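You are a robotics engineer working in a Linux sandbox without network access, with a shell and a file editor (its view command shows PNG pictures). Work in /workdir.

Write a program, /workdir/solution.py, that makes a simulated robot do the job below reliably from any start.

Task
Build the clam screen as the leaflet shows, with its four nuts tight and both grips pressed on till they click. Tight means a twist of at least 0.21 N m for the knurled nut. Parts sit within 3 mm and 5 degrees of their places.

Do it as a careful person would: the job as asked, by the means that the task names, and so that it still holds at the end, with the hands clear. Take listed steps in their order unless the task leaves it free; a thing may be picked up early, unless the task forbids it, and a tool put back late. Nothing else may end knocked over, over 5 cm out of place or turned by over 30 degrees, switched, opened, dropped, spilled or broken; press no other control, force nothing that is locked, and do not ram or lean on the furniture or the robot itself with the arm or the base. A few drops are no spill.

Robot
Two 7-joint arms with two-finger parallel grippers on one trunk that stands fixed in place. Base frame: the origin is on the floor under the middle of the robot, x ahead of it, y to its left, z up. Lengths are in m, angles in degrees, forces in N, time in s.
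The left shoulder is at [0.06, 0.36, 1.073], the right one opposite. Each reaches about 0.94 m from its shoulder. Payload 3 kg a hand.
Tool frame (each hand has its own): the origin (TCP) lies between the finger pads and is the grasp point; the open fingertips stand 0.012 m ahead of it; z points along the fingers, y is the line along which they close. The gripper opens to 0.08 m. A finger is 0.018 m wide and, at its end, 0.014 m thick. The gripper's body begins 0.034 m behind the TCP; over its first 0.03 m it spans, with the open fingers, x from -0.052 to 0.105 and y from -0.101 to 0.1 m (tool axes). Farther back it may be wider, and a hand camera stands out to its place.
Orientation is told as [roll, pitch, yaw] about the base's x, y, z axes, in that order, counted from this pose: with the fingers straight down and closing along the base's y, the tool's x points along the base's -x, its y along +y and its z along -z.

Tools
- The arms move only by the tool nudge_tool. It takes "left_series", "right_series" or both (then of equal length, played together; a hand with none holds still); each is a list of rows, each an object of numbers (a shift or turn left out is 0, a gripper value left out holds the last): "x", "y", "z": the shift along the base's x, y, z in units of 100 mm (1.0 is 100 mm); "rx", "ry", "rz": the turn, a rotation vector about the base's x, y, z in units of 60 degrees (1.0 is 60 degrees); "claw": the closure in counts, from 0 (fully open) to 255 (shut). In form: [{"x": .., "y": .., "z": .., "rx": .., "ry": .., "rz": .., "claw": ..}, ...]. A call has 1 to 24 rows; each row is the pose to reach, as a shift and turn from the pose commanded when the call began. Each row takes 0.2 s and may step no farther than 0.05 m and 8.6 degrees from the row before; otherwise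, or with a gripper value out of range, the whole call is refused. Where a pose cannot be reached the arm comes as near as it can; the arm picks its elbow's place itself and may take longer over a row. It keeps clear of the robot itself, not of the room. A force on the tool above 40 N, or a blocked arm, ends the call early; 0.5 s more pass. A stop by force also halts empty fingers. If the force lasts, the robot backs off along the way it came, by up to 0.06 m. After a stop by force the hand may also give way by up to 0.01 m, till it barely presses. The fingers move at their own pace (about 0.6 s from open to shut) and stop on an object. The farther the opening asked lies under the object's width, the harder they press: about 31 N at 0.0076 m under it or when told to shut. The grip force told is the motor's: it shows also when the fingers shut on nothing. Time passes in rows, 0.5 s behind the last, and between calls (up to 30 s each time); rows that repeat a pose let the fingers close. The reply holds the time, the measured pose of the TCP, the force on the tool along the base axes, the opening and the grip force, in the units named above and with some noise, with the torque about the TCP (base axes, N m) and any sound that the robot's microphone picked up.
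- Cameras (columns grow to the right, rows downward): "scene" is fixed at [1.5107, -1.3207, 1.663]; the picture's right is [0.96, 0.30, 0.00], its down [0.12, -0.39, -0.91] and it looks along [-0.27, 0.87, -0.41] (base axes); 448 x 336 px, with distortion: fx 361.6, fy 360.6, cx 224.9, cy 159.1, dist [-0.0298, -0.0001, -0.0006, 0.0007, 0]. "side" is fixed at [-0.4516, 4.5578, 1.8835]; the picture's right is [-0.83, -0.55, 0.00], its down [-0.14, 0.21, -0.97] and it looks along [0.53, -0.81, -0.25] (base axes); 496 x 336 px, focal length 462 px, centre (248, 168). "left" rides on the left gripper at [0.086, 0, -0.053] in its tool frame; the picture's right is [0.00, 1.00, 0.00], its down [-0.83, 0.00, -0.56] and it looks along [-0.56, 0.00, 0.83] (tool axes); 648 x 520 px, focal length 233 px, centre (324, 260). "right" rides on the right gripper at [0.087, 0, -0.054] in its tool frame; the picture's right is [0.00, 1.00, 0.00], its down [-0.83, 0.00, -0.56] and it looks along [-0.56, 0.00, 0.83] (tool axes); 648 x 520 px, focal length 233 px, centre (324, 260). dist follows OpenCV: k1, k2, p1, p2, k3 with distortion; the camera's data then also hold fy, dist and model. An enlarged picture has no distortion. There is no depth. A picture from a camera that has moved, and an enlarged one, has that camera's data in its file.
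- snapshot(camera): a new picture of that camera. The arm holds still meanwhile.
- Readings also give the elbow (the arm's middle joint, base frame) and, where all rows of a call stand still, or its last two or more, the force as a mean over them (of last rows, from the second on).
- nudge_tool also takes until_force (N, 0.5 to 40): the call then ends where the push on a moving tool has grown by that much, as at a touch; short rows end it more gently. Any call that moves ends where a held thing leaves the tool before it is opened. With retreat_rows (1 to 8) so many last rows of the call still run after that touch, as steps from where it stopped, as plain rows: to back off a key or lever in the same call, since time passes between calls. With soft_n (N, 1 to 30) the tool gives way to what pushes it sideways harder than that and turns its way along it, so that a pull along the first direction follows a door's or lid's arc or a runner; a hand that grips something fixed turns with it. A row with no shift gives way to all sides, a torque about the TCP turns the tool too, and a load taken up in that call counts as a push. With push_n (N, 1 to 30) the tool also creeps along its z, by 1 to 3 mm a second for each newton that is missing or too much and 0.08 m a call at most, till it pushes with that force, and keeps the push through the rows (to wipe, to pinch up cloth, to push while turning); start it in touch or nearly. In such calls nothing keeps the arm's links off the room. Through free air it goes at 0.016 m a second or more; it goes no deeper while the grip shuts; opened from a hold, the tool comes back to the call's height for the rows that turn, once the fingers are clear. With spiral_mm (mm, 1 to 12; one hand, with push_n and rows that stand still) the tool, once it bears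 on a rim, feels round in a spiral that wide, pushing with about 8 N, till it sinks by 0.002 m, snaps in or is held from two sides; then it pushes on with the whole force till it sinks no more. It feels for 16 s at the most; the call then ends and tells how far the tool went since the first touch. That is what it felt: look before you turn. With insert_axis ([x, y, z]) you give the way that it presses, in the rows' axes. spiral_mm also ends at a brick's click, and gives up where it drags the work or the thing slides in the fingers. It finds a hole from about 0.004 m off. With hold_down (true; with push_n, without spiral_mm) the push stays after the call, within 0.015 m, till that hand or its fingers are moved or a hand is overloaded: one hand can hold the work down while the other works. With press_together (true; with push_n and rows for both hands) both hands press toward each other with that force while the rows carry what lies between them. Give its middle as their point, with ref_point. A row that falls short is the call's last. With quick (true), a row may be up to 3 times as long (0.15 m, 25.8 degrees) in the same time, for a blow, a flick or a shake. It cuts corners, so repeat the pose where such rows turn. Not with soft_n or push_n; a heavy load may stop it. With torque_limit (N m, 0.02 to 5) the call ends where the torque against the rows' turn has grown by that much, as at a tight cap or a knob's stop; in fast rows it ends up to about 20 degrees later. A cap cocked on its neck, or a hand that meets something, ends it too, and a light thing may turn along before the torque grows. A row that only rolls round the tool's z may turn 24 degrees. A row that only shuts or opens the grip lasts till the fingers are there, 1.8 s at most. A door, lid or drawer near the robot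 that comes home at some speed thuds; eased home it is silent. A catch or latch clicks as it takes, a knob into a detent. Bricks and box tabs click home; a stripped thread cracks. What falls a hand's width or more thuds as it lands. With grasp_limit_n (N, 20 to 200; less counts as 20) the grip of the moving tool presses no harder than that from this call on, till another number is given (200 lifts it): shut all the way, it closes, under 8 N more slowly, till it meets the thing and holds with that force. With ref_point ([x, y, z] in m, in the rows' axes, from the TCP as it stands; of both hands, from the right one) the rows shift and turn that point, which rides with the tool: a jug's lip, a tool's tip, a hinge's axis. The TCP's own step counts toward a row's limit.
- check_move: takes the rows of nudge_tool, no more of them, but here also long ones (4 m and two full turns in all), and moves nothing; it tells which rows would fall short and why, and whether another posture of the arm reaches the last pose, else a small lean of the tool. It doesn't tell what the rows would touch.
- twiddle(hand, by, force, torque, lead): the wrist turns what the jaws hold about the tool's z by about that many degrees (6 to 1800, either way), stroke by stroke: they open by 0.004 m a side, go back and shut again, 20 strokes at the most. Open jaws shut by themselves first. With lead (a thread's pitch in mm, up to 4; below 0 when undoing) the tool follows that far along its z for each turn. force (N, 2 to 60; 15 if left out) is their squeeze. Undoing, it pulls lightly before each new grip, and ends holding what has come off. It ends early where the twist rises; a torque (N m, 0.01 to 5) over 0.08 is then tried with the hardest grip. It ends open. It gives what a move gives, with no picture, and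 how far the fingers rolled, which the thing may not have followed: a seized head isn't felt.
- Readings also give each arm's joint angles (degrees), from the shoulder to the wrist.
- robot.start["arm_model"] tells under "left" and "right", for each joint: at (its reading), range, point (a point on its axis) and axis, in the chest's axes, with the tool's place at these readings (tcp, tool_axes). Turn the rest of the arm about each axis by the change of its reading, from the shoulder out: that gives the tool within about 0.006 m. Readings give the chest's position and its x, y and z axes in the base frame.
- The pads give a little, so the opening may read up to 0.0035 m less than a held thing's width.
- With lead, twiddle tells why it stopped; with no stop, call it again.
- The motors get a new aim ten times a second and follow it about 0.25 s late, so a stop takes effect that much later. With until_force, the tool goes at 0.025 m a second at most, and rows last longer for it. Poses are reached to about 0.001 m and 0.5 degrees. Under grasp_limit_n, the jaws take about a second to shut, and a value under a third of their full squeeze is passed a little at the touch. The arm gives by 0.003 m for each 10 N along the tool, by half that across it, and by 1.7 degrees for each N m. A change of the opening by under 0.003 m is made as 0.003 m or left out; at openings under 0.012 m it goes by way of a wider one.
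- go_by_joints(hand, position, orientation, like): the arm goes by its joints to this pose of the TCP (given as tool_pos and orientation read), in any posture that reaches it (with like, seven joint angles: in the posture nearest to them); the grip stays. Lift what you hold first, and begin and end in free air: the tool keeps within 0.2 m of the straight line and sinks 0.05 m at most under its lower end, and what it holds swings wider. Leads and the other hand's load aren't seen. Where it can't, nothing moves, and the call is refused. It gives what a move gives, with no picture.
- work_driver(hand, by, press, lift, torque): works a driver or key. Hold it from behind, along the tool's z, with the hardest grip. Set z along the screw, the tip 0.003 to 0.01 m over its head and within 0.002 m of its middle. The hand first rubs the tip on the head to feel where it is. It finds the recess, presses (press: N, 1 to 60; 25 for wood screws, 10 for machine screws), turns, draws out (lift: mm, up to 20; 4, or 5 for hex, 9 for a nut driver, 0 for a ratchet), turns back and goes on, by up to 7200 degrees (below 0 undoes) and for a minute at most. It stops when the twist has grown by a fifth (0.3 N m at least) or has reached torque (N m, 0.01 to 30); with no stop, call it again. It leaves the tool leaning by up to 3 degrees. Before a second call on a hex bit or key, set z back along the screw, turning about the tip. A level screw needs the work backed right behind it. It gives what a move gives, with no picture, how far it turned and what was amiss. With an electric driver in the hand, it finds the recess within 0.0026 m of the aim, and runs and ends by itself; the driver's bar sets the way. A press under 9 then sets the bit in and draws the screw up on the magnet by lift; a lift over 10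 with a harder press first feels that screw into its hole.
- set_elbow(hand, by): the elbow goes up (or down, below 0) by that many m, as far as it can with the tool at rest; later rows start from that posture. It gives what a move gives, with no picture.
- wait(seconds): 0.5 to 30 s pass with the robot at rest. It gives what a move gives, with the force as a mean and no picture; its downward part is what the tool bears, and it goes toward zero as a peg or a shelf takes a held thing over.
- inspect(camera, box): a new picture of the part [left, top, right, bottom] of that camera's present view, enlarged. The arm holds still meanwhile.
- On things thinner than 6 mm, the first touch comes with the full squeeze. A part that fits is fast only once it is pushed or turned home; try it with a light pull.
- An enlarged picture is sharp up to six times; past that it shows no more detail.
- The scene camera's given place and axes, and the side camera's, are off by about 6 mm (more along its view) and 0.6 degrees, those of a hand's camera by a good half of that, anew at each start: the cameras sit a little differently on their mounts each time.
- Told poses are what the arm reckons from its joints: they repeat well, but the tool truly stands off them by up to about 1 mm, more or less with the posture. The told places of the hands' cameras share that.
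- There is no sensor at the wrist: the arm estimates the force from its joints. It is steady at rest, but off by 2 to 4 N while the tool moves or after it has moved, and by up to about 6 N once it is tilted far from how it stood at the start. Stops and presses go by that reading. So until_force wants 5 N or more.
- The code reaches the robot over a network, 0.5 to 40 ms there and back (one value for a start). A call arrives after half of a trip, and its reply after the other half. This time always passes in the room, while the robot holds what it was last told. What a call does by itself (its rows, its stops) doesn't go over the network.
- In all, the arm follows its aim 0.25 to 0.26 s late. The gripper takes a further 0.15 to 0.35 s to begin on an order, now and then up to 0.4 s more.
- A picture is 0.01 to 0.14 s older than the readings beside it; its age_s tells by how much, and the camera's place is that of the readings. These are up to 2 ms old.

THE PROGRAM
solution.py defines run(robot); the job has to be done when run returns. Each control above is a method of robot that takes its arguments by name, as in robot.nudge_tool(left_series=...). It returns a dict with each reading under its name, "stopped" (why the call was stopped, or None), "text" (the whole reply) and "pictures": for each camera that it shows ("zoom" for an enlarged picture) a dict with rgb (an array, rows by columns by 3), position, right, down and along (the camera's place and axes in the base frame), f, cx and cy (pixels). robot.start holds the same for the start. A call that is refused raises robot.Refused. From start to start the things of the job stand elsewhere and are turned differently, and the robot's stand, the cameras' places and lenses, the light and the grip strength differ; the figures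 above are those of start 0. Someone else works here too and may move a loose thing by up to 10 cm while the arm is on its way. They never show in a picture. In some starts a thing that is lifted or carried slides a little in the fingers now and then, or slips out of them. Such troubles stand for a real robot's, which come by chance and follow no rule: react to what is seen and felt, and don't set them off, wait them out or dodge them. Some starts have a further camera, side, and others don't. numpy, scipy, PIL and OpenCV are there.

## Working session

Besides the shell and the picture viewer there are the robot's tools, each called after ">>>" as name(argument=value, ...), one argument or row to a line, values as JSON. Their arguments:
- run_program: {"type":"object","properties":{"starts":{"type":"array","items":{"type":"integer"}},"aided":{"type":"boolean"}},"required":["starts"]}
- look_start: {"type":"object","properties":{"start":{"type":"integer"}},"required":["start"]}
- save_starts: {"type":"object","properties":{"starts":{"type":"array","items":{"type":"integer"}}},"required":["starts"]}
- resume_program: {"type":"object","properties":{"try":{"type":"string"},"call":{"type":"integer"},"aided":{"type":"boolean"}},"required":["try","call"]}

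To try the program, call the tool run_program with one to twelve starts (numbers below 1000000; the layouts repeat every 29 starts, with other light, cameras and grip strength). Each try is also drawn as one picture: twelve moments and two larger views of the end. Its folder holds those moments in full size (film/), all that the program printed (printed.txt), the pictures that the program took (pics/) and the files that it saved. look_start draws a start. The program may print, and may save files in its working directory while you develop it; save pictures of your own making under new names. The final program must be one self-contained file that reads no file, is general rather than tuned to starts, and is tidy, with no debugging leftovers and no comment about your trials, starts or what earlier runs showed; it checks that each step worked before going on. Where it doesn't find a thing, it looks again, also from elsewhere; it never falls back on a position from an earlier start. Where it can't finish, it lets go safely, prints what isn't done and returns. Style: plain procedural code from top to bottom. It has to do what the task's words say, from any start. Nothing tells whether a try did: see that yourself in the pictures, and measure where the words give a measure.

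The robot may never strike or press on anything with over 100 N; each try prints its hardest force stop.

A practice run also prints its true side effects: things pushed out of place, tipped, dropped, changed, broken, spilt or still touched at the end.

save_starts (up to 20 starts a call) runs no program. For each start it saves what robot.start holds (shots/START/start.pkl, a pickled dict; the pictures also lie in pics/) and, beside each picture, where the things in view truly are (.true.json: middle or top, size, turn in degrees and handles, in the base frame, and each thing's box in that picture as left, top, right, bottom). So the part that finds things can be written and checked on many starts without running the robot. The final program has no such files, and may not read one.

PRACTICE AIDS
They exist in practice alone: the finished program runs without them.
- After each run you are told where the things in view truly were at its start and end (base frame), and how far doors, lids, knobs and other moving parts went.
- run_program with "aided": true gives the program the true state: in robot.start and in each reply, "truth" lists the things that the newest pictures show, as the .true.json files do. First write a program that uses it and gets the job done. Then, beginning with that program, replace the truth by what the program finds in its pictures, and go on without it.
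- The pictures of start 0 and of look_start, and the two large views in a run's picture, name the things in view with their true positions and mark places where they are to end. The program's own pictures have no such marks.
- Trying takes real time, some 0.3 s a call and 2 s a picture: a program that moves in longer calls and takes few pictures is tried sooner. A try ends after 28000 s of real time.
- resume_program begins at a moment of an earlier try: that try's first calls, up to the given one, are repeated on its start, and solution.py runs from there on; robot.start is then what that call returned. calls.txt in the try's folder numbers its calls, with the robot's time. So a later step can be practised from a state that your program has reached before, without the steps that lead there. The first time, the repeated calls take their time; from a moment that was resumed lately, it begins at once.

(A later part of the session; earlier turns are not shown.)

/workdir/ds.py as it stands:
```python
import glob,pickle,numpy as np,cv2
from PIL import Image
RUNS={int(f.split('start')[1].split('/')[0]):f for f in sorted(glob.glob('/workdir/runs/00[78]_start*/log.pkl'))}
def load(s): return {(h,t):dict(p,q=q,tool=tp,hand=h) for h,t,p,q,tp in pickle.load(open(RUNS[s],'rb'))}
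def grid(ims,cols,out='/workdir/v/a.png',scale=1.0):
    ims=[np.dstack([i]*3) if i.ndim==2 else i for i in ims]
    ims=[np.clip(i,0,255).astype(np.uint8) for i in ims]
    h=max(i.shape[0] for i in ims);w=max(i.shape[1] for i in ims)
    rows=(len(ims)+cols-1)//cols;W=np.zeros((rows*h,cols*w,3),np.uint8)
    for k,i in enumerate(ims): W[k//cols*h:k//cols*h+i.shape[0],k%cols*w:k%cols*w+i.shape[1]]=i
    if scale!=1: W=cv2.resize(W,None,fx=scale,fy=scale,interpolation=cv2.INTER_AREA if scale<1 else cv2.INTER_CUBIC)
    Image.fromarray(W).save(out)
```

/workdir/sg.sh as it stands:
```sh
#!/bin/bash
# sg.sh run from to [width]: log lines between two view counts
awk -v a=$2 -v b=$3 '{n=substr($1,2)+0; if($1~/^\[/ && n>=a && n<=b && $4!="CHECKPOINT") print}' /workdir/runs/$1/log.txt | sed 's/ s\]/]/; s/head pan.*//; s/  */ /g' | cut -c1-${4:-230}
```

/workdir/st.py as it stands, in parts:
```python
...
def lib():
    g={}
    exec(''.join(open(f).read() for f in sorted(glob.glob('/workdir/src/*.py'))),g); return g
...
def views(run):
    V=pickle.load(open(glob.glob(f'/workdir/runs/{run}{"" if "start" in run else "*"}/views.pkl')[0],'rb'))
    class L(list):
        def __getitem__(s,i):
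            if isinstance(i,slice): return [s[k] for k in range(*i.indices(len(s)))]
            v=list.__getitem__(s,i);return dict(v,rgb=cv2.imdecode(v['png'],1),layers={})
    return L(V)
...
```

>>> run_program(
  starts=[7,28,19,24,25,26,27,5,131,248,365,482],
  aided=true,
)

```text
start 7: the program ran to its end; ended at 1775 s after 683 calls; force stops 0; side effects: none; picture: runs/028_start7/film.png
truly, at the start (base frame, m): screen frame middle [0.794, -0.082, 0.749], turned -89.0 degrees; notched strip middle [0.784, 0.09, 0.731], turned -178.0 degrees; clamp strip middle [0.766, 0.182, 0.736], turned 1.0 degrees; notched strip middle [0.765, 0.236, 0.74], turned 1.0 degrees; clamp strip middle [0.726, 0.368, 0.727], turned -37.0 degrees; screen bar middle [0.613, -0.426, 0.738], turned 13.0 degrees; screen bar middle [0.654, -0.416, 0.738], turned 13.0 degrees; screen bar middle [0.696, -0.406, 0.738], turned 13.0 degrees; screen bar middle [0.738, -0.396, 0.738], turned 13.0 degrees; screen bar middle [0.78, -0.386, 0.738], turned 13.0 degrees; screen bar middle [0.822, -0.376, 0.738], turned 13.0 degrees; screen bar middle [0.865, -0.366, 0.738], turned -167.0 degrees; hand grip middle [0.585, 0.038, 0.732], turned -10.0 degrees; hand grip middle [0.573, -0.148, 0.732], turned -17.0 degrees; knurled nut middle [0.577, -0.051, 0.729], turned -70.0 degrees; knurled nut middle [0.597, -0.265, 0.729], turned -54.0 degrees
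truly, at the end (base frame, m): screen frame middle [0.647, -0.102, 0.749], turned -79.0 degrees; notched strip middle [0.73, -0.086, 0.748], turned -79.0 degrees; clamp strip middle [0.563, -0.118, 0.76], turned -79.0 degrees; notched strip middle [0.563, -0.119, 0.748], turned -79.0 degrees; clamp strip middle [0.73, -0.087, 0.76], turned -79.0 degrees; screen bar middle [0.64, -0.071, 0.752], turned -79.0 degrees; screen bar middle [0.665, -0.2, 0.752], turned -79.0 degrees; screen bar middle [0.659, -0.167, 0.752], turned 101.0 degrees; screen bar middle [0.653, -0.135, 0.752], turned -79.0 degrees; screen bar middle [0.646, -0.102, 0.752], turned -79.0 degrees; screen bar middle [0.634, -0.038, 0.752], turned 101.0 degrees; screen bar middle [0.628, -0.006, 0.752], turned -79.0 degrees; hand grip middle [0.672, -0.238, 0.77], turned 118.0 degrees; hand grip middle [0.621, 0.033, 0.77], turned -95.0 degrees; knurled nut middle [0.588, -0.251, 0.774], turned 67.0 degrees; knurled nut middle [0.755, -0.219, 0.774], turned 100.0 degrees
The screen is built.

start 28: the program ran to its end; ended at 1769 s after 699 calls; force stops 0; side effects: none; picture: runs/028_start28/film.png
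truly, at the start (base frame, m): screen frame middle [0.765, -0.074, 0.749], turned -86.0 degrees; notched strip middle [0.864, 0.129, 0.731], turned -177.0 degrees; clamp strip middle [0.795, 0.219, 0.736], turned 2.0 degrees; notched strip middle [0.793, 0.273, 0.74], turned 2.0 degrees; clamp strip middle [0.778, 0.39, 0.731], turned -148.0 degrees; screen bar middle [0.622, -0.367, 0.738], turned -4.0 degrees; screen bar middle [0.664, -0.37, 0.738], turned -4.0 degrees; screen bar middle [0.707, -0.373, 0.738], turned -4.0 degrees; screen bar middle [0.75, -0.377, 0.738], turned -4.0 degrees; screen bar middle [0.793, -0.38, 0.738], turned -4.0 degrees; screen bar middle [0.836, -0.383, 0.738], turned -4.0 degrees; screen bar middle [0.88, -0.387, 0.738], turned 176.0 degrees; hand grip middle [0.583, -0.063, 0.732], turned -52.0 degrees; hand grip middle [0.585, -0.203, 0.732], turned 89.0 degrees; knurled nut middle [0.537, -0.313, 0.729], turned 62.0 degrees; knurled nut middle [0.608, 0.014, 0.729], turned 146.0 degrees
truly, at the end (base frame, m): screen frame middle [0.626, -0.061, 0.749], turned -91.0 degrees; notched strip middle [0.711, -0.063, 0.748], turned 88.0 degrees; clamp strip middle [0.54, -0.058, 0.76], turned -92.0 degrees; notched strip middle [0.54, -0.058, 0.748], turned -91.0 degrees; clamp strip middle [0.71, -0.063, 0.76], turned -91.0 degrees; screen bar middle [0.624, -0.126, 0.752], turned 88.0 degrees; screen bar middle [0.623, -0.159, 0.752], turned 88.0 degrees; screen bar middle [0.625, -0.093, 0.752], turned -91.0 degrees; screen bar middle [0.625, -0.06, 0.752], turned -92.0 degrees; screen bar middle [0.627, -0.027, 0.752], turned -91.0 degrees; screen bar middle [0.627, 0.006, 0.752], turned -92.0 degrees; screen bar middle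 [0.627, 0.039, 0.752], turned -92.0 degrees; hand grip middle [0.629, 0.077, 0.77], turned 75.0 degrees; hand grip middle [0.622, -0.199, 0.77], turned -82.0 degrees; knurled nut middle [0.714, 0.072, 0.774], turned 75.0 degrees; knurled nut middle [0.544, 0.076, 0.774], turned -81.0 degrees
The screen is built.

start 19: the program ran to its end; ended at 2011 s after 736 calls; force stops 1, the hardest at 40 N; side effects: none; picture: runs/028_start19/film.png
truly, at the start (base frame, m): screen frame middle [0.784, -0.124, 0.749], turned -94.0 degrees; notched strip middle [0.73, 0.129, 0.74], turned 0.0 degrees; clamp strip middle [0.73, 0.183, 0.736], turned 0.0 degrees; notched strip middle [0.73, 0.237, 0.74], turned 0.0 degrees; clamp strip middle [0.738, 0.333, 0.732], turned 168.0 degrees; screen bar middle [0.589, -0.405, 0.738], turned 1.0 degrees; screen bar middle [0.632, -0.404, 0.738], turned 1.0 degrees; screen bar middle [0.675, -0.403, 0.738], turned 1.0 degrees; screen bar middle [0.718, -0.402, 0.738], turned 1.0 degrees; screen bar middle [0.761, -0.401, 0.738], turned 1.0 degrees; screen bar middle [0.804, -0.4, 0.738], turned 1.0 degrees; screen bar middle [0.849, -0.399, 0.738], turned -179.0 degrees; hand grip middle [0.833, 0.073, 0.732], turned -3.0 degrees; hand grip middle [0.625, -0.117, 0.732], turned -87.0 degrees; knurled nut middle [0.617, 0.074, 0.729], turned -150.0 degrees; knurled nut middle [0.639, 0.005, 0.729], turned -149.0 degrees
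truly, at the end (base frame, m): screen frame middle [0.625, -0.072, 0.749], turned -90.0 degrees; notched strip middle [0.54, -0.072, 0.748], turned -90.0 degrees; clamp strip middle [0.71, -0.072, 0.76], turned -90.0 degrees; notched strip middle [0.71, -0.071, 0.748], turned -90.0 degrees; clamp strip middle [0.539, -0.072, 0.76], turned 90.0 degrees; screen bar middle [0.625, -0.071, 0.752], turned -90.0 degrees; screen bar middle [0.626, -0.17, 0.752], turned -90.0 degrees; screen bar middle [0.625, -0.137, 0.752], turned -90.0 degrees; screen bar middle [0.625, -0.104, 0.752], turned 90.0 degrees; screen bar middle [0.625, -0.038, 0.752], turned -90.0 degrees; screen bar middle [0.625, -0.005, 0.752], turned -89.0 degrees; screen bar middle [0.624, 0.027, 0.752], turned -90.0 degrees; hand grip middle [0.833, 0.073, 0.732], turned -3.0 degrees; hand grip middle [0.624, 0.066, 0.77], turned -99.0 degrees; knurled nut middle [0.709, 0.064, 0.774], turned -163.0 degrees; knurled nut middle [0.54, -0.207, 0.774], turned -173.0 degrees
Not in place or not fast: grip.

start 24: the program ran to its end; ended at 1720 s after 636 calls; force stops 0; side effects: none; picture: runs/028_start24/film.png
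truly, at the start (base frame, m): screen frame middle [0.779, -0.139, 0.749], turned -88.0 degrees; notched strip middle [0.771, 0.11, 0.74], turned 4.0 degrees; clamp strip middle [0.768, 0.164, 0.736], turned 4.0 degrees; notched strip middle [0.764, 0.218, 0.74], turned 4.0 degrees; clamp strip middle [0.779, 0.342, 0.732], turned 150.0 degrees; screen bar middle [0.614, -0.412, 0.738], turned 1.0 degrees; screen bar middle [0.657, -0.412, 0.738], turned 1.0 degrees; screen bar middle [0.7, -0.411, 0.738], turned 1.0 degrees; screen bar middle [0.743, -0.41, 0.738], turned 1.0 degrees; screen bar middle [0.786, -0.409, 0.738], turned 1.0 degrees; screen bar middle [0.829, -0.408, 0.738], turned 1.0 degrees; screen bar middle [0.873, -0.408, 0.738], turned -179.0 degrees; hand grip middle [0.557, -0.179, 0.732], turned -20.0 degrees; hand grip middle [0.599, -0.036, 0.732], turned 176.0 degrees; knurled nut middle [0.636, -0.107, 0.729], turned 41.0 degrees; knurled nut middle [0.56, 0.118, 0.729], turned -140.0 degrees
truly, at the end (base frame, m): screen frame middle [0.635, -0.081, 0.749], turned -85.0 degrees; notched strip middle [0.55, -0.088, 0.748], turned 95.0 degrees; clamp strip middle [0.55, -0.087, 0.76], turned 95.0 degrees; notched strip middle [0.72, -0.074, 0.748], turned -85.0 degrees; clamp strip middle [0.72, -0.073, 0.76], turned 95.0 degrees; screen bar middle [0.64, -0.147, 0.752], turned 95.0 degrees; screen bar middle [0.643, -0.179, 0.752], turned -85.0 degrees; screen bar middle [0.638, -0.113, 0.752], turned -85.0 degrees; screen bar middle [0.635, -0.081, 0.752], turned 95.0 degrees; screen bar middle [0.632, -0.047, 0.752], turned -85.0 degrees; screen bar middle [0.63, -0.015, 0.752], turned 95.0 degrees; screen bar middle [0.626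, 0.018, 0.752], turned -85.0 degrees; hand grip middle [0.624, 0.057, 0.77], turned -86.0 degrees; hand grip middle [0.646, -0.218, 0.77], turned 70.0 degrees; knurled nut middle [0.561, -0.222, 0.774], turned -44.0 degrees; knurled nut middle [0.539, 0.047, 0.774], turned 3.0 degrees
The screen is built.

start 25: the program ran to its end; ended at 1756 s after 681 calls; force stops 0; side effects: none; picture: runs/028_start25/film.png
truly, at the start (base frame, m): screen frame middle [0.809, -0.054, 0.749], turned -75.0 degrees; notched strip middle [0.778, 0.192, 0.738], turned 3.0 degrees; clamp strip middle [0.806, 0.411, 0.724], turned 174.0 degrees; notched strip middle [0.688, 0.271, 0.74], turned -179.0 degrees; clamp strip middle [0.713, 0.321, 0.736], turned -4.0 degrees; screen bar middle [0.577, -0.417, 0.738], turned 6.0 degrees; screen bar middle [0.62, -0.413, 0.738], turned 6.0 degrees; screen bar middle [0.663, -0.408, 0.738], turned 6.0 degrees; screen bar middle [0.706, -0.404, 0.738], turned 6.0 degrees; screen bar middle [0.748, -0.399, 0.738], turned 6.0 degrees; screen bar middle [0.791, -0.395, 0.738], turned 6.0 degrees; screen bar middle [0.835, -0.39, 0.738], turned -174.0 degrees; hand grip middle [0.583, -0.212, 0.732], turned -163.0 degrees; hand grip middle [0.622, -0.021, 0.732], turned -129.0 degrees; knurled nut middle [0.63, 0.045, 0.729], turned -100.0 degrees; knurled nut middle [0.552, -0.08, 0.729], turned -140.0 degrees
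truly, at the end (base frame, m): screen frame middle [0.639, -0.051, 0.749], turned -85.0 degrees; notched strip middle [0.554, -0.058, 0.748], turned 94.0 degrees; clamp strip middle [0.553, -0.058, 0.76], turned 95.0 degrees; notched strip middle [0.724, -0.044, 0.748], turned 95.0 degrees; clamp strip middle [0.724, -0.043, 0.76], turned -85.0 degrees; screen bar middle [0.637, -0.018, 0.752], turned -85.0 degrees; screen bar middle [0.647, -0.149, 0.752], turned -85.0 degrees; screen bar middle [0.644, -0.116, 0.752], turned -85.0 degrees; screen bar middle [0.641, -0.084, 0.752], turned -85.0 degrees; screen bar middle [0.639, -0.051, 0.752], turned -85.0 degrees; screen bar middle [0.635, 0.015, 0.752], turned -85.0 degrees; screen bar middle [0.632, 0.048, 0.752], turned -85.0 degrees; hand grip middle [0.627, 0.087, 0.77], turned -101.0 degrees; hand grip middle [0.65, -0.188, 0.77], turned 75.0 degrees; knurled nut middle [0.712, 0.091, 0.774], turned -131.0 degrees; knurled nut middle [0.543, 0.077, 0.774], turned -8.0 degrees
The screen is built.

start 26: the program ran to its end; ended at 1703 s after 650 calls; force stops 0; side effects: none; picture: runs/028_start26/film.png
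truly, at the start (base frame, m): screen frame middle [0.787, -0.111, 0.749], turned -83.0 degrees; notched strip middle [0.746, 0.174, 0.74], turned -18.0 degrees; clamp strip middle [0.763, 0.225, 0.736], turned -18.0 degrees; notched strip middle [0.779, 0.277, 0.74], turned -18.0 degrees; clamp strip middle [0.796, 0.328, 0.736], turned -18.0 degrees; screen bar middle [0.626, -0.426, 0.738], turned -8.0 degrees; screen bar middle [0.668, -0.432, 0.738], turned -8.0 degrees; screen bar middle [0.711, -0.437, 0.738], turned -8.0 degrees; screen bar middle [0.753, -0.443, 0.738], turned -8.0 degrees; screen bar middle [0.796, -0.449, 0.738], turned -8.0 degrees; screen bar middle [0.839, -0.454, 0.738], turned -8.0 degrees; screen bar middle [0.883, -0.46, 0.738], turned 172.0 degrees; hand grip middle [0.628, -0.034, 0.732], turned 105.0 degrees; hand grip middle [0.607, -0.172, 0.732], turned 179.0 degrees; knurled nut middle [0.621, -0.107, 0.729], turned -51.0 degrees; knurled nut middle [0.569, 0.139, 0.729], turned 2.0 degrees
truly, at the end (base frame, m): screen frame middle [0.645, -0.049, 0.749], turned -85.0 degrees; notched strip middle [0.73, -0.042, 0.748], turned -85.0 degrees; clamp strip middle [0.729, -0.041, 0.76], turned -85.0 degrees; notched strip middle [0.56, -0.057, 0.748], turned -85.0 degrees; clamp strip middle [0.56, -0.056, 0.76], turned -85.0 degrees; screen bar middle [0.651, -0.114, 0.752], turned -85.0 degrees; screen bar middle [0.654, -0.147, 0.752], turned -85.0 degrees; screen bar middle [0.648, -0.082, 0.752], turned -85.0 degrees; screen bar middle [0.645, -0.049, 0.752], turned -85.0 degrees; screen bar middle [0.642, -0.016, 0.752], turned -85.0 degrees; screen bar middle [0.64, 0.017, 0.752], turned -85.0 degrees; screen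 bar middle [0.636, 0.049, 0.752], turned 95.0 degrees; hand grip middle [0.657, -0.186, 0.77], turned 84.0 degrees; hand grip middle [0.632, 0.089, 0.77], turned -96.0 degrees; knurled nut middle [0.548, 0.078, 0.774], turned -54.0 degrees; knurled nut middle [0.717, 0.094, 0.774], turned 120.0 degrees
The screen is built.

start 27: the program ran to its end; ended at 1728 s after 680 calls; force stops 0; side effects: none; picture: runs/028_start27/film.png
truly, at the start (base frame, m): screen frame middle [0.805, -0.067, 0.749], turned 84.0 degrees; notched strip middle [0.774, 0.156, 0.74], turned 10.0 degrees; clamp strip middle [0.764, 0.21, 0.736], turned 10.0 degrees; notched strip middle [0.797, 0.263, 0.736], turned -168.0 degrees; clamp strip middle [0.719, 0.378, 0.731], turned -24.0 degrees; screen bar middle [0.663, -0.444, 0.738], turned -2.0 degrees; screen bar middle [0.706, -0.445, 0.738], turned -2.0 degrees; screen bar middle [0.749, -0.447, 0.738], turned -2.0 degrees; screen bar middle [0.792, -0.448, 0.738], turned -2.0 degrees; screen bar middle [0.835, -0.449, 0.738], turned -2.0 degrees; screen bar middle [0.878, -0.45, 0.738], turned -2.0 degrees; screen bar middle [0.922, -0.452, 0.738], turned 178.0 degrees; hand grip middle [0.571, 0.001, 0.732], turned 44.0 degrees; hand grip middle [0.64, -0.053, 0.732], turned -24.0 degrees; knurled nut middle [0.619, -0.188, 0.729], turned 62.0 degrees; knurled nut middle [0.634, -0.111, 0.729], turned -90.0 degrees
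truly, at the end (base frame, m): screen frame middle [0.631, -0.06, 0.749], turned 92.0 degrees; notched strip middle [0.547, -0.064, 0.748], turned -87.0 degrees; clamp strip middle [0.546, -0.064, 0.76], turned -88.0 degrees; notched strip middle [0.717, -0.057, 0.748], turned -87.0 degrees; clamp strip middle [0.717, -0.057, 0.76], turned -88.0 degrees; screen bar middle [0.634, -0.094, 0.752], turned -87.0 degrees; screen bar middle [0.637, -0.16, 0.752], turned -87.0 degrees; screen bar middle [0.636, -0.127, 0.752], turned 93.0 degrees; screen bar middle [0.633, -0.061, 0.752], turned -87.0 degrees; screen bar middle [0.631, -0.028, 0.752], turned -87.0 degrees; screen bar middle [0.63, 0.005, 0.752], turned -87.0 degrees; screen bar middle [0.628, 0.038, 0.752], turned 92.0 degrees; hand grip middle [0.637, -0.198, 0.77], turned 61.0 degrees; hand grip middle [0.625, 0.078, 0.77], turned -86.0 degrees; knurled nut middle [0.552, -0.199, 0.774], turned 98.0 degrees; knurled nut middle [0.71, 0.078, 0.774], turned 47.0 degrees
The screen is built.

start 5: the program ran to its end; ended at 1735 s after 652 calls; force stops 0; side effects: none; picture: runs/028_start5/film.png
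truly, at the start (base frame, m): screen frame middle [0.805, -0.002, 0.749], turned 90.0 degrees; notched strip middle [0.796, 0.207, 0.737], turned 10.0 degrees; clamp strip middle [0.738, 0.286, 0.736], turned -1.0 degrees; notched strip middle [0.739, 0.34, 0.74], turned -1.0 degrees; clamp strip middle [0.739, 0.454, 0.731], turned 158.0 degrees; screen bar middle [0.643, -0.365, 0.738], turned 5.0 degrees; screen bar middle [0.686, -0.361, 0.738], turned 5.0 degrees; screen bar middle [0.729, -0.358, 0.738], turned 5.0 degrees; screen bar middle [0.772, -0.354, 0.738], turned 5.0 degrees; screen bar middle [0.815, -0.35, 0.738], turned 5.0 degrees; screen bar middle [0.858, -0.346, 0.738], turned 5.0 degrees; screen bar middle [0.902, -0.343, 0.738], turned -175.0 degrees; hand grip middle [0.548, 0.201, 0.732], turned -117.0 degrees; hand grip middle [0.585, 0.064, 0.732], turned 29.0 degrees; knurled nut middle [0.613, 0.125, 0.729], turned 77.0 degrees; knurled nut middle [0.636, -0.026, 0.729], turned -98.0 degrees
truly, at the end (base frame, m): screen frame middle [0.651, -0.009, 0.749], turned 90.0 degrees; notched strip middle [0.567, -0.009, 0.748], turned 90.0 degrees; clamp strip middle [0.737, -0.008, 0.76], turned -90.0 degrees; notched strip middle [0.737, -0.008, 0.748], turned -90.0 degrees; clamp strip middle [0.567, -0.01, 0.76], turned 90.0 degrees; screen bar middle [0.653, -0.041, 0.752], turned -90.0 degrees; screen bar middle [0.654, -0.107, 0.752], turned -90.0 degrees; screen bar middle [0.653, -0.074, 0.752], turned -90.0 degrees; screen bar middle [0.653, -0.008, 0.752], turned -90.0 degrees; screen bar middle [0.653, 0.025, 0.752], turned -90.0 degrees; screen bar middle [0.652, 0.058, 0.752], turned -90.0 degrees; screen bar middle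 [0.652, 0.091, 0.752], turned -90.0 degrees; hand grip middle [0.65, 0.129, 0.77], turned 90.0 degrees; hand grip middle [0.652, -0.147, 0.77], turned -89.0 degrees; knurled nut middle [0.735, 0.127, 0.774], turned 29.0 degrees; knurled nut middle [0.567, -0.144, 0.774], turned -102.0 degrees
The screen is built.

start 131: the program ran to its end; ended at 2097 s after 829 calls; force stops 0; side effects: none; picture: runs/028_start131/film.png
truly, at the start (base frame, m): screen frame middle [0.784, 0.042, 0.749], turned -90.0 degrees; notched strip middle [0.766, 0.28, 0.74], turned -5.0 degrees; clamp strip middle [0.771, 0.334, 0.736], turned -5.0 degrees; notched strip middle [0.775, 0.388, 0.74], turned -5.0 degrees; clamp strip middle [0.851, 0.487, 0.727], turned 10.0 degrees; screen bar middle [0.639, -0.246, 0.738], turned -21.0 degrees; screen bar middle [0.679, -0.261, 0.738], turned -21.0 degrees; screen bar middle [0.719, -0.277, 0.738], turned -21.0 degrees; screen bar middle [0.759, -0.293, 0.738], turned -21.0 degrees; screen bar middle [0.799, -0.308, 0.738], turned -21.0 degrees; screen bar middle [0.839, -0.324, 0.738], turned -21.0 degrees; screen bar middle [0.881, -0.34, 0.738], turned 159.0 degrees; hand grip middle [0.584, 0.139, 0.732], turned 94.0 degrees; hand grip middle [0.555, -0.11, 0.732], turned 120.0 degrees; knurled nut middle [0.526, 0.189, 0.729], turned 79.0 degrees; knurled nut middle [0.601, -0.012, 0.729], turned 79.0 degrees
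truly, at the end (base frame, m): screen frame middle [0.662, 0.027, 0.749], turned -90.0 degrees; notched strip middle [0.748, 0.027, 0.748], turned -90.0 degrees; clamp strip middle [0.748, 0.027, 0.76], turned -90.0 degrees; notched strip middle [0.577, 0.028, 0.748], turned -90.0 degrees; clamp strip middle [0.577, 0.028, 0.76], turned -90.0 degrees; screen bar middle [0.663, 0.061, 0.752], turned -91.0 degrees; screen bar middle [0.662, -0.071, 0.752], turned -90.0 degrees; screen bar middle [0.663, -0.038, 0.752], turned -90.0 degrees; screen bar middle [0.663, -0.005, 0.752], turned -90.0 degrees; screen bar middle [0.663, 0.028, 0.752], turned -90.0 degrees; screen bar middle [0.664, 0.094, 0.752], turned -90.0 degrees; screen bar middle [0.664, 0.127, 0.752], turned 89.0 degrees; hand grip middle [0.663, 0.165, 0.77], turned 92.0 degrees; hand grip middle [0.662, -0.111, 0.77], turned -108.0 degrees; knurled nut middle [0.748, 0.162, 0.774], turned -76.0 degrees; knurled nut middle [0.578, 0.162, 0.774], turned 69.0 degrees
The screen is built.

start 248: the program ran to its end; ended at 1786 s after 769 calls; force stops 2, the hardest at 50 N; side effects: none; picture: runs/028_start248/film.png
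truly, at the start (base frame, m): screen frame middle [0.79, 0.005, 0.749], turned -94.0 degrees; notched strip middle [0.7, 0.214, 0.74], turned -1.0 degrees; clamp strip middle [0.692, 0.494, 0.724], turned -170.0 degrees; notched strip middle [0.68, 0.295, 0.74], turned -14.0 degrees; clamp strip middle [0.703, 0.376, 0.736], turned -1.0 degrees; screen bar middle [0.618, -0.277, 0.738], turned -6.0 degrees; screen bar middle [0.661, -0.282, 0.738], turned -6.0 degrees; screen bar middle [0.704, -0.286, 0.738], turned -6.0 degrees; screen bar middle [0.747, -0.291, 0.738], turned -6.0 degrees; screen bar middle [0.789, -0.295, 0.738], turned -6.0 degrees; screen bar middle [0.832, -0.3, 0.738], turned -6.0 degrees; screen bar middle [0.876, -0.304, 0.738], turned 174.0 degrees; hand grip middle [0.545, -0.135, 0.732], turned 78.0 degrees; hand grip middle [0.614, -0.126, 0.732], turned -19.0 degrees; knurled nut middle [0.621, 0.125, 0.729], turned -178.0 degrees; knurled nut middle [0.635, -0.052, 0.729], turned -179.0 degrees
truly, at the end (base frame, m): screen frame middle [0.685, 0.018, 0.749], turned -107.0 degrees; notched strip middle [0.603, 0.044, 0.748], turned -107.0 degrees; clamp strip middle [0.604, 0.043, 0.76], turned 73.0 degrees; notched strip middle [0.766, -0.006, 0.748], turned -107.0 degrees; clamp strip middle [0.765, -0.007, 0.76], turned -107.0 degrees; screen bar middle [0.694, 0.05, 0.752], turned -107.0 degrees; screen bar middle [0.656, -0.076, 0.752], turned -107.0 degrees; screen bar middle [0.666, -0.045, 0.752], turned -107.0 degrees; screen bar middle [0.675, -0.013, 0.752], turned -107.0 degrees; screen bar middle [0.685, 0.018, 0.752], turned 73.0 degrees; screen bar middle [0.704, 0.081, 0.752], turned -107.0 degrees; screen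 bar middle [0.713, 0.113, 0.752], turned 73.0 degrees; hand grip middle [0.705, -0.45, 0.732], turned 20.0 degrees; hand grip middle [0.787, 0.444, 0.732], turned 72.0 degrees; knurled nut middle [0.717, 0.438, 0.729], turned -168.0 degrees; knurled nut middle [0.642, 0.172, 0.776], turned 26.0 degrees
Not in place or not fast: nut, nut, grip, grip.

start 365: the program ran to its end; ended at 1650 s after 613 calls; force stops 0; side effects: none; picture: runs/028_start365/film.png
truly, at the start (base frame, m): screen frame middle [0.792, -0.122, 0.749], turned -69.0 degrees; notched strip middle [0.764, 0.136, 0.74], turned 0.0 degrees; clamp strip middle [0.764, 0.19, 0.736], turned 0.0 degrees; notched strip middle [0.764, 0.244, 0.74], turned 0.0 degrees; clamp strip middle [0.762, 0.339, 0.731], turned -14.0 degrees; screen bar middle [0.608, -0.45, 0.738], turned 7.0 degrees; screen bar middle [0.65, -0.444, 0.738], turned 7.0 degrees; screen bar middle [0.693, -0.439, 0.738], turned 7.0 degrees; screen bar middle [0.736, -0.433, 0.738], turned 7.0 degrees; screen bar middle [0.778, -0.428, 0.738], turned 7.0 degrees; screen bar middle [0.821, -0.422, 0.738], turned 7.0 degrees; screen bar middle [0.865, -0.417, 0.738], turned -173.0 degrees; hand grip middle [0.751, 0.081, 0.732], turned 174.0 degrees; hand grip middle [0.526, -0.344, 0.732], turned -14.0 degrees; knurled nut middle [0.588, 0.01, 0.729], turned -44.0 degrees; knurled nut middle [0.604, -0.202, 0.729], turned 38.0 degrees
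truly, at the end (base frame, m): screen frame middle [0.629, -0.06, 0.749], turned -89.0 degrees; notched strip middle [0.544, -0.061, 0.748], turned 91.0 degrees; clamp strip middle [0.543, -0.061, 0.76], turned -89.0 degrees; notched strip middle [0.714, -0.058, 0.748], turned -89.0 degrees; clamp strip middle [0.713, -0.059, 0.76], turned -89.0 degrees; screen bar middle [0.629, -0.125, 0.752], turned -89.0 degrees; screen bar middle [0.631, -0.158, 0.752], turned -89.0 degrees; screen bar middle [0.629, -0.092, 0.752], turned -89.0 degrees; screen bar middle [0.629, -0.059, 0.752], turned -89.0 degrees; screen bar middle [0.627, -0.026, 0.752], turned -89.0 degrees; screen bar middle [0.628, 0.006, 0.752], turned 91.0 degrees; screen bar middle [0.627, 0.04, 0.752], turned 91.0 degrees; hand grip middle [0.626, 0.078, 0.77], turned 78.0 degrees; hand grip middle [0.631, -0.198, 0.77], turned -90.0 degrees; knurled nut middle [0.541, 0.074, 0.774], turned 85.0 degrees; knurled nut middle [0.546, -0.196, 0.774], turned 45.0 degrees
The screen is built.

start 482: the program ran to its end; ended at 1810 s after 675 calls; force stops 0; side effects: none; picture: runs/028_start482/film.png
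truly, at the start (base frame, m): screen frame middle [0.794, -0.07, 0.749], turned -100.0 degrees; notched strip middle [0.714, 0.171, 0.74], turned 3.0 degrees; clamp strip middle [0.712, 0.224, 0.736], turned 3.0 degrees; notched strip middle [0.727, 0.404, 0.728], turned 3.0 degrees; clamp strip middle [0.707, 0.332, 0.736], turned 3.0 degrees; screen bar middle [0.566, -0.381, 0.738], turned -1.0 degrees; screen bar middle [0.609, -0.382, 0.738], turned -1.0 degrees; screen bar middle [0.652, -0.382, 0.738], turned -1.0 degrees; screen bar middle [0.695, -0.383, 0.738], turned -1.0 degrees; screen bar middle [0.738, -0.383, 0.738], turned -1.0 degrees; screen bar middle [0.781, -0.384, 0.738], turned -1.0 degrees; screen bar middle [0.825, -0.384, 0.738], turned 179.0 degrees; hand grip middle [0.625, -0.227, 0.732], turned -176.0 degrees; hand grip middle [0.544, -0.027, 0.732], turned 162.0 degrees; knurled nut middle [0.581, 0.042, 0.729], turned 75.0 degrees; knurled nut middle [0.608, -0.128, 0.729], turned -102.0 degrees
truly, at the end (base frame, m): screen frame middle [0.64, -0.031, 0.749], turned -90.0 degrees; notched strip middle [0.555, -0.031, 0.748], turned -90.0 degrees; clamp strip middle [0.554, -0.031, 0.76], turned -90.0 degrees; notched strip middle [0.726, -0.031, 0.748], turned -90.0 degrees; clamp strip middle [0.725, -0.03, 0.76], turned -89.0 degrees; screen bar middle [0.641, -0.13, 0.752], turned 90.0 degrees; screen bar middle [0.641, -0.097, 0.752], turned -90.0 degrees; screen bar middle [0.641, -0.064, 0.752], turned -90.0 degrees; screen bar middle [0.64, -0.031, 0.752], turned -90.0 degrees; screen bar middle [0.64, 0.002, 0.752], turned -90.0 degrees; screen bar middle [0.64, 0.035, 0.752], turned -90.0 degrees; screen bar middle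 [0.64, 0.068, 0.752], turned 90.0 degrees; hand grip middle [0.641, -0.169, 0.77], turned -96.0 degrees; hand grip middle [0.639, 0.107, 0.77], turned 102.0 degrees; knurled nut middle [0.554, 0.104, 0.774], turned -153.0 degrees; knurled nut middle [0.556, -0.166, 0.774], turned 125.0 degrees
The screen is built.
```

```bash
cd /workdir; for s in 19 248 131; do python3 lg.py 028_start$s 2600 | sed 's/tw //g'; done; for s in 7 28 24 25 26 27 5 365 482; do echo $s $(grep -E "TROUBLE|!!" runs/028_start$s/log.txt | cut -c1-90); done
```

```text
19 |sh@17 <<the fingers do not hold the nut check_hold <@19 c46>> |sh@23 |sh@25 |sh@27 |sh@29 |sh@31 |DRAG |Lbl@37  |Lbl@42 ! 4 (left hand): the held thing left th! <<stopped in row 4 (left hand): the held thing@44 c166>> |Lbl@48  |Rba@53  |Rba@58  |Rba@63  |Rba@68  |Rba@73  |Rba@78  |Rba@83  |Lre@88 ! 4 (left hand): the held thing left th! <<stopped in row 4 (left hand): the held thing@90 c350>> |Lre@94  |Lre@99  |Lnu@104 5.9 T |Rnu@109 <<stopped in row 6 (right hand): the force on @111 c464>> |Rnu@115 6.4 T |Rnu@120 6.1 T |Lnu@125 6.7 T |Rgr@130 7.5 t-0.4 !heard: snap! p-1.4 <<the hands cannot get at a grip fill < build@136 c673>> <<the hands cannot get at a grip fill < build@140 c684>> <<the hands cannot get at a grip fill < build@144 c696>> <<the hands cannot get at a grip fill < build@148 c709>> <<the hands cannot get at a grip fill < build@152 c721>> <<the hands cannot get at a grip fill < build@156 c733>> END 2011s
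248 |sh@18 |sh@20 |sh@22 |sh@24 |sh@26 |DRAG |Lbl@32  |Lbl@37  |Rba@42  |Rba@47  |Rba@52  |Rba@57  |Rba@62  |Rba@67  |Rba@72  |Lre@77  |Lre@82  |Lnu@87 6.0 T |Rnu@92 5.6 T |Rnu@97 5.0 <<a nut is not on its stud screw_down < put_in@101 c474>> |sh@105 |sh@108 |sh@111 |sh@114 |sh@117 |sh@120 |sh@123 |sh@126 |sh@129 <<the work does not advance build@132 c552>> |Lnu@136 19.6 19.3 19.3 <<a nut does not go into its seat put_in < fil@144 c595>> |sh@148 |sh@151 |sh@154 |sh@157 |sh@160 |sh@163 |sh@166 |sh@169 |sh@172 <<the work does not advance build@175 c671>> |sh@179 |sh@182 |sh@185 <<stopped in row 13 (left hand): the force on @188 c708>> |Lnu@192 17.9 17.8 17.9 <<a nut does not go into its seat put_in < fil@200 c759>> END 1786s
131 |sh@17 |sh@19 ! 10 (left hand): the held thing left t! <<stopped in row 10 (left hand): the held thin@21 c60>> |sh@25 |sh@28 |sh@30 |DRAG |sh@36 <<an arm fell short play < travel < carry < se@39 c137>> |sh@43 |sh@46 |Lbl@49  |Lbl@54  |Rba@59 |Rba@61  |Rba@66  |Rba@71  |Rba@76  |Rba@81  |Rba@86  |Rba@91  |Lre@96  |Lre@101 22.4 22.6 22.3 <<a clamp strip does not go into its seat put_@109 c436>> |sh@113 |Lre@116 ! 4 (left hand): the held thing left th! <<stopped in row 4 (left hand): the held thing@118 c472>> |sh@122 |Lre@125  |Lnu@130 6.0 T T |Rnu@136 6.4 T |Rnu@141 6.9 T |Rnu@146 6.0 T |Lgr@151 7.9 t0.4 !heard: snap! p-0.8 |Rgr@157 8.6 t-1.0 !heard: snap! p-2.5 END 2097s
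7 [117 c633 1678s] !! nudge_tool heard: snap [125 c679 1769s] !! nudge_tool heard: snap
28 [54 c221 418s] TROUBLE a bar does not go into its seat put_in < fill < build [129 c662 1704s] !! nudge_tool heard: snap [135 c695 1762s] !! nudge_tool heard: snap
24 [96 c445 1058s] TROUBLE the fingers do not hold the nut check_hold < take < fill < build [116 c598 1653s] !! nudge_tool heard: snap [122 c632 1713s] !! nudge_tool heard: snap
25 [105 c525 1346s] !! nudge_tool stopped in row 6 (right hand): the held thing left the tool [105 c525 1346s] TROUBLE stopped in row 6 (right hand): the held thing left the tool; the [124 c643 1689s] !! nudge_tool heard: snap [130 c677 1750s] !! nudge_tool heard: snap
26 [121 c612 1638s] !! nudge_tool heard: snap [127 c646 1697s] !! nudge_tool heard: snap
27 [19 c44 90s] TROUBLE the fingers do not hold the nut check_hold < take < shift_part < brin [119 c642 1659s] !! nudge_tool heard: snap [125 c676 1722s] !! nudge_tool heard: snap
5 [86 c339 602s] TROUBLE a clamp strip is not where it was seen take < fill < build [121 c613 1666s] !! nudge_tool heard: snap [127 c647 1726s] !! nudge_tool heard: snap
365 [110 c575 1586s] !! nudge_tool heard: snap [116 c608 1642s] !! nudge_tool heard: snap
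482 [20 c49 94s] !! nudge_tool stopped in row 3 (left hand): the held thing left the tool; the [20 c49 94s] TROUBLE stopped in row 3 (left hand): the held thing left the tool; the comma [26 c70 152s] !! nudge_tool stopped in row 6 (left hand): the held thing left the tool; th [26 c70 152s] TROUBLE stopped in row 6 (left hand): the held thing left the tool; the comm [125 c636 1738s] !! nudge_tool heard: snap [131 c671 1804s] !! nudge_tool heard: snap
```

```bash
cd /workdir && ./sg.sh 028_start248 97 112 210 | grep -v "lie\|seated"; python3 - <<'EOF'
from st import *
g=lib();V=views('028_start248')
ims=[V[i]['rgb'][60:420,124:524] for i in (98,99,100)]
def crop(i,p,r=40):
    v=V[i];u=g['project'](v,np.array(p));return cv2.resize(cv2.getRectSubPix(v['rgb'],(2*r,int(2*r*0.9)),(float(u[0]),float(u[1]))),(400,360),interpolation=cv2.INTER_CUBIC)
ims+=[crop(103,(0.64,0.17,0.77),60),V[106]['rgb'][60:420,124:524],V[137+1]['rgb'][60:420,124:524]]
grid(ims,3,scale=0.8)
EOF
```

```text
[97 c452 1062s] twists 34.9 [False, False, False, False, False, True, True] [-10.0]
[97 c453 1063s] plan 1.8 right nut [ 0.626 -0.422 0.729] y128.75 t0.0 nut [0.5805 0.1614 0.774 ] y5.42 t0.0 [ 0. -0. 0.]
[99 c457 1067s] take right nut [ 0.626 -0.422 0.729] y128.75 t0.0 -> nut [ 0.6254 -0.422 0.729 ] y128.75 t0.0 seen 0.98 miss 0.40 E-0,-1,0 t0 hold [0. 0. 0.0055] 0.042 1.731
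[99 c460 1074s] gripped r [ 0.6254 -0.4221 0.734 ] off [-0. -0.1 -0.5] F [-0.2, 0.0, -1.7] T [0.01, -0.1, 0.14] w 0.0275 35.2 
[100 c464 1081s] nut depth 5.5
[100 c464 1081s] carried nut E1,-1,1 t0 w 0.0275 35.5
[101 c466 1082s] nut depth 5.5
[101 c466 1082s] carried nut E1,-1,1 t0 w 0.0275 35.1
[101 c466 1082s] frame frame [0.653 0.0198 0.73 ] y85.74 t0.0 seen 0.88 miss 0.53 E2,-1,0 y0 t0 [0.13 0.07 0.78]
[101 c468 1085s] entry r [0.5782 0.1604 0.7941] off [-0.1 -0.3 -0.5] F [-3.5, 0.8, -2.2] T [-0.09, -0.31, 0.03] w 0.0275 35.1 
[101 c470 1091s] felt 7.6 [-2.1 1. -1.9] False
[101 c471 1092s] down 5.0 [-1.5 1.1 -1.7] True
[101 c472 1155s] twiddle r [0.5783 0.1605 0.7803] off [0. 0. 0.] F [-1.4, 0.9, -1.5] T [0.05, -0.2, 0.09] w 0.0428 0.1 fingers rolled: 940.0 | strokes: 6
[101 c474 1221s] twiddle r [0.5797 0.1598 0.7785] off [0. 0. 0.] F [-1.2, -0.9, -1.2] T [0.12, -0.16, -0.05] w 0 16 the grip shut on nothing fingers rolled: 600.0 | strokes: 4
[101 c474 1221s] TROUBLE a nut is not on its stud screw_down < put_in < fill < build
[105 c487 1245s] stock frame [0.6876 0.0158 0.7283] y74.27 t0.2 seen 0.80 miss 1.29 le nu gr gr ['E-3,-1,-0 y22 t0', 'E-1,-0,0 t0', 'E-1,-2,0 y27 t88', 'E-1,0,0 y66 t88']
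[105 c487 1245s] shift left 2.168 leaning [0.654 0.264 0.729] y80.82 t41.0 nut
[108 c495 1269s] take left leaning [0.6446 0.1689 0.7761] y-160.00 t-0.0 seen 0.84 miss 0.00 -> leaning [0.6426 0.1689 0.7761] y-144.00 t-0.0 seen 0.84 miss 0.00 E-1,-1,-0 y6 t0 hold [-0.0021 0. 0.0084] 0.042 1
[108 c495 1269s] shift left 2.061 leaning [0.654 0.264 0.729] y-99.18 t41.0 nut
[111 c502 1282s] take left leaning [0.6426 0.1689 0.7761] y-144.00 t-0.0 seen 0.84 miss 0.00 -> leaning [0.6436 0.1689 0.7761] y-128.00 t-0.0 seen 0.86 miss 0.00 E-2,-1,-0 y-10 t0 hold [-0.0005 0. 0.0085] 0.042
[111 c502 1282s] shift left 2.054 leaning [0.654 0.264 0.729] y-99.18 t41.0 nut
```

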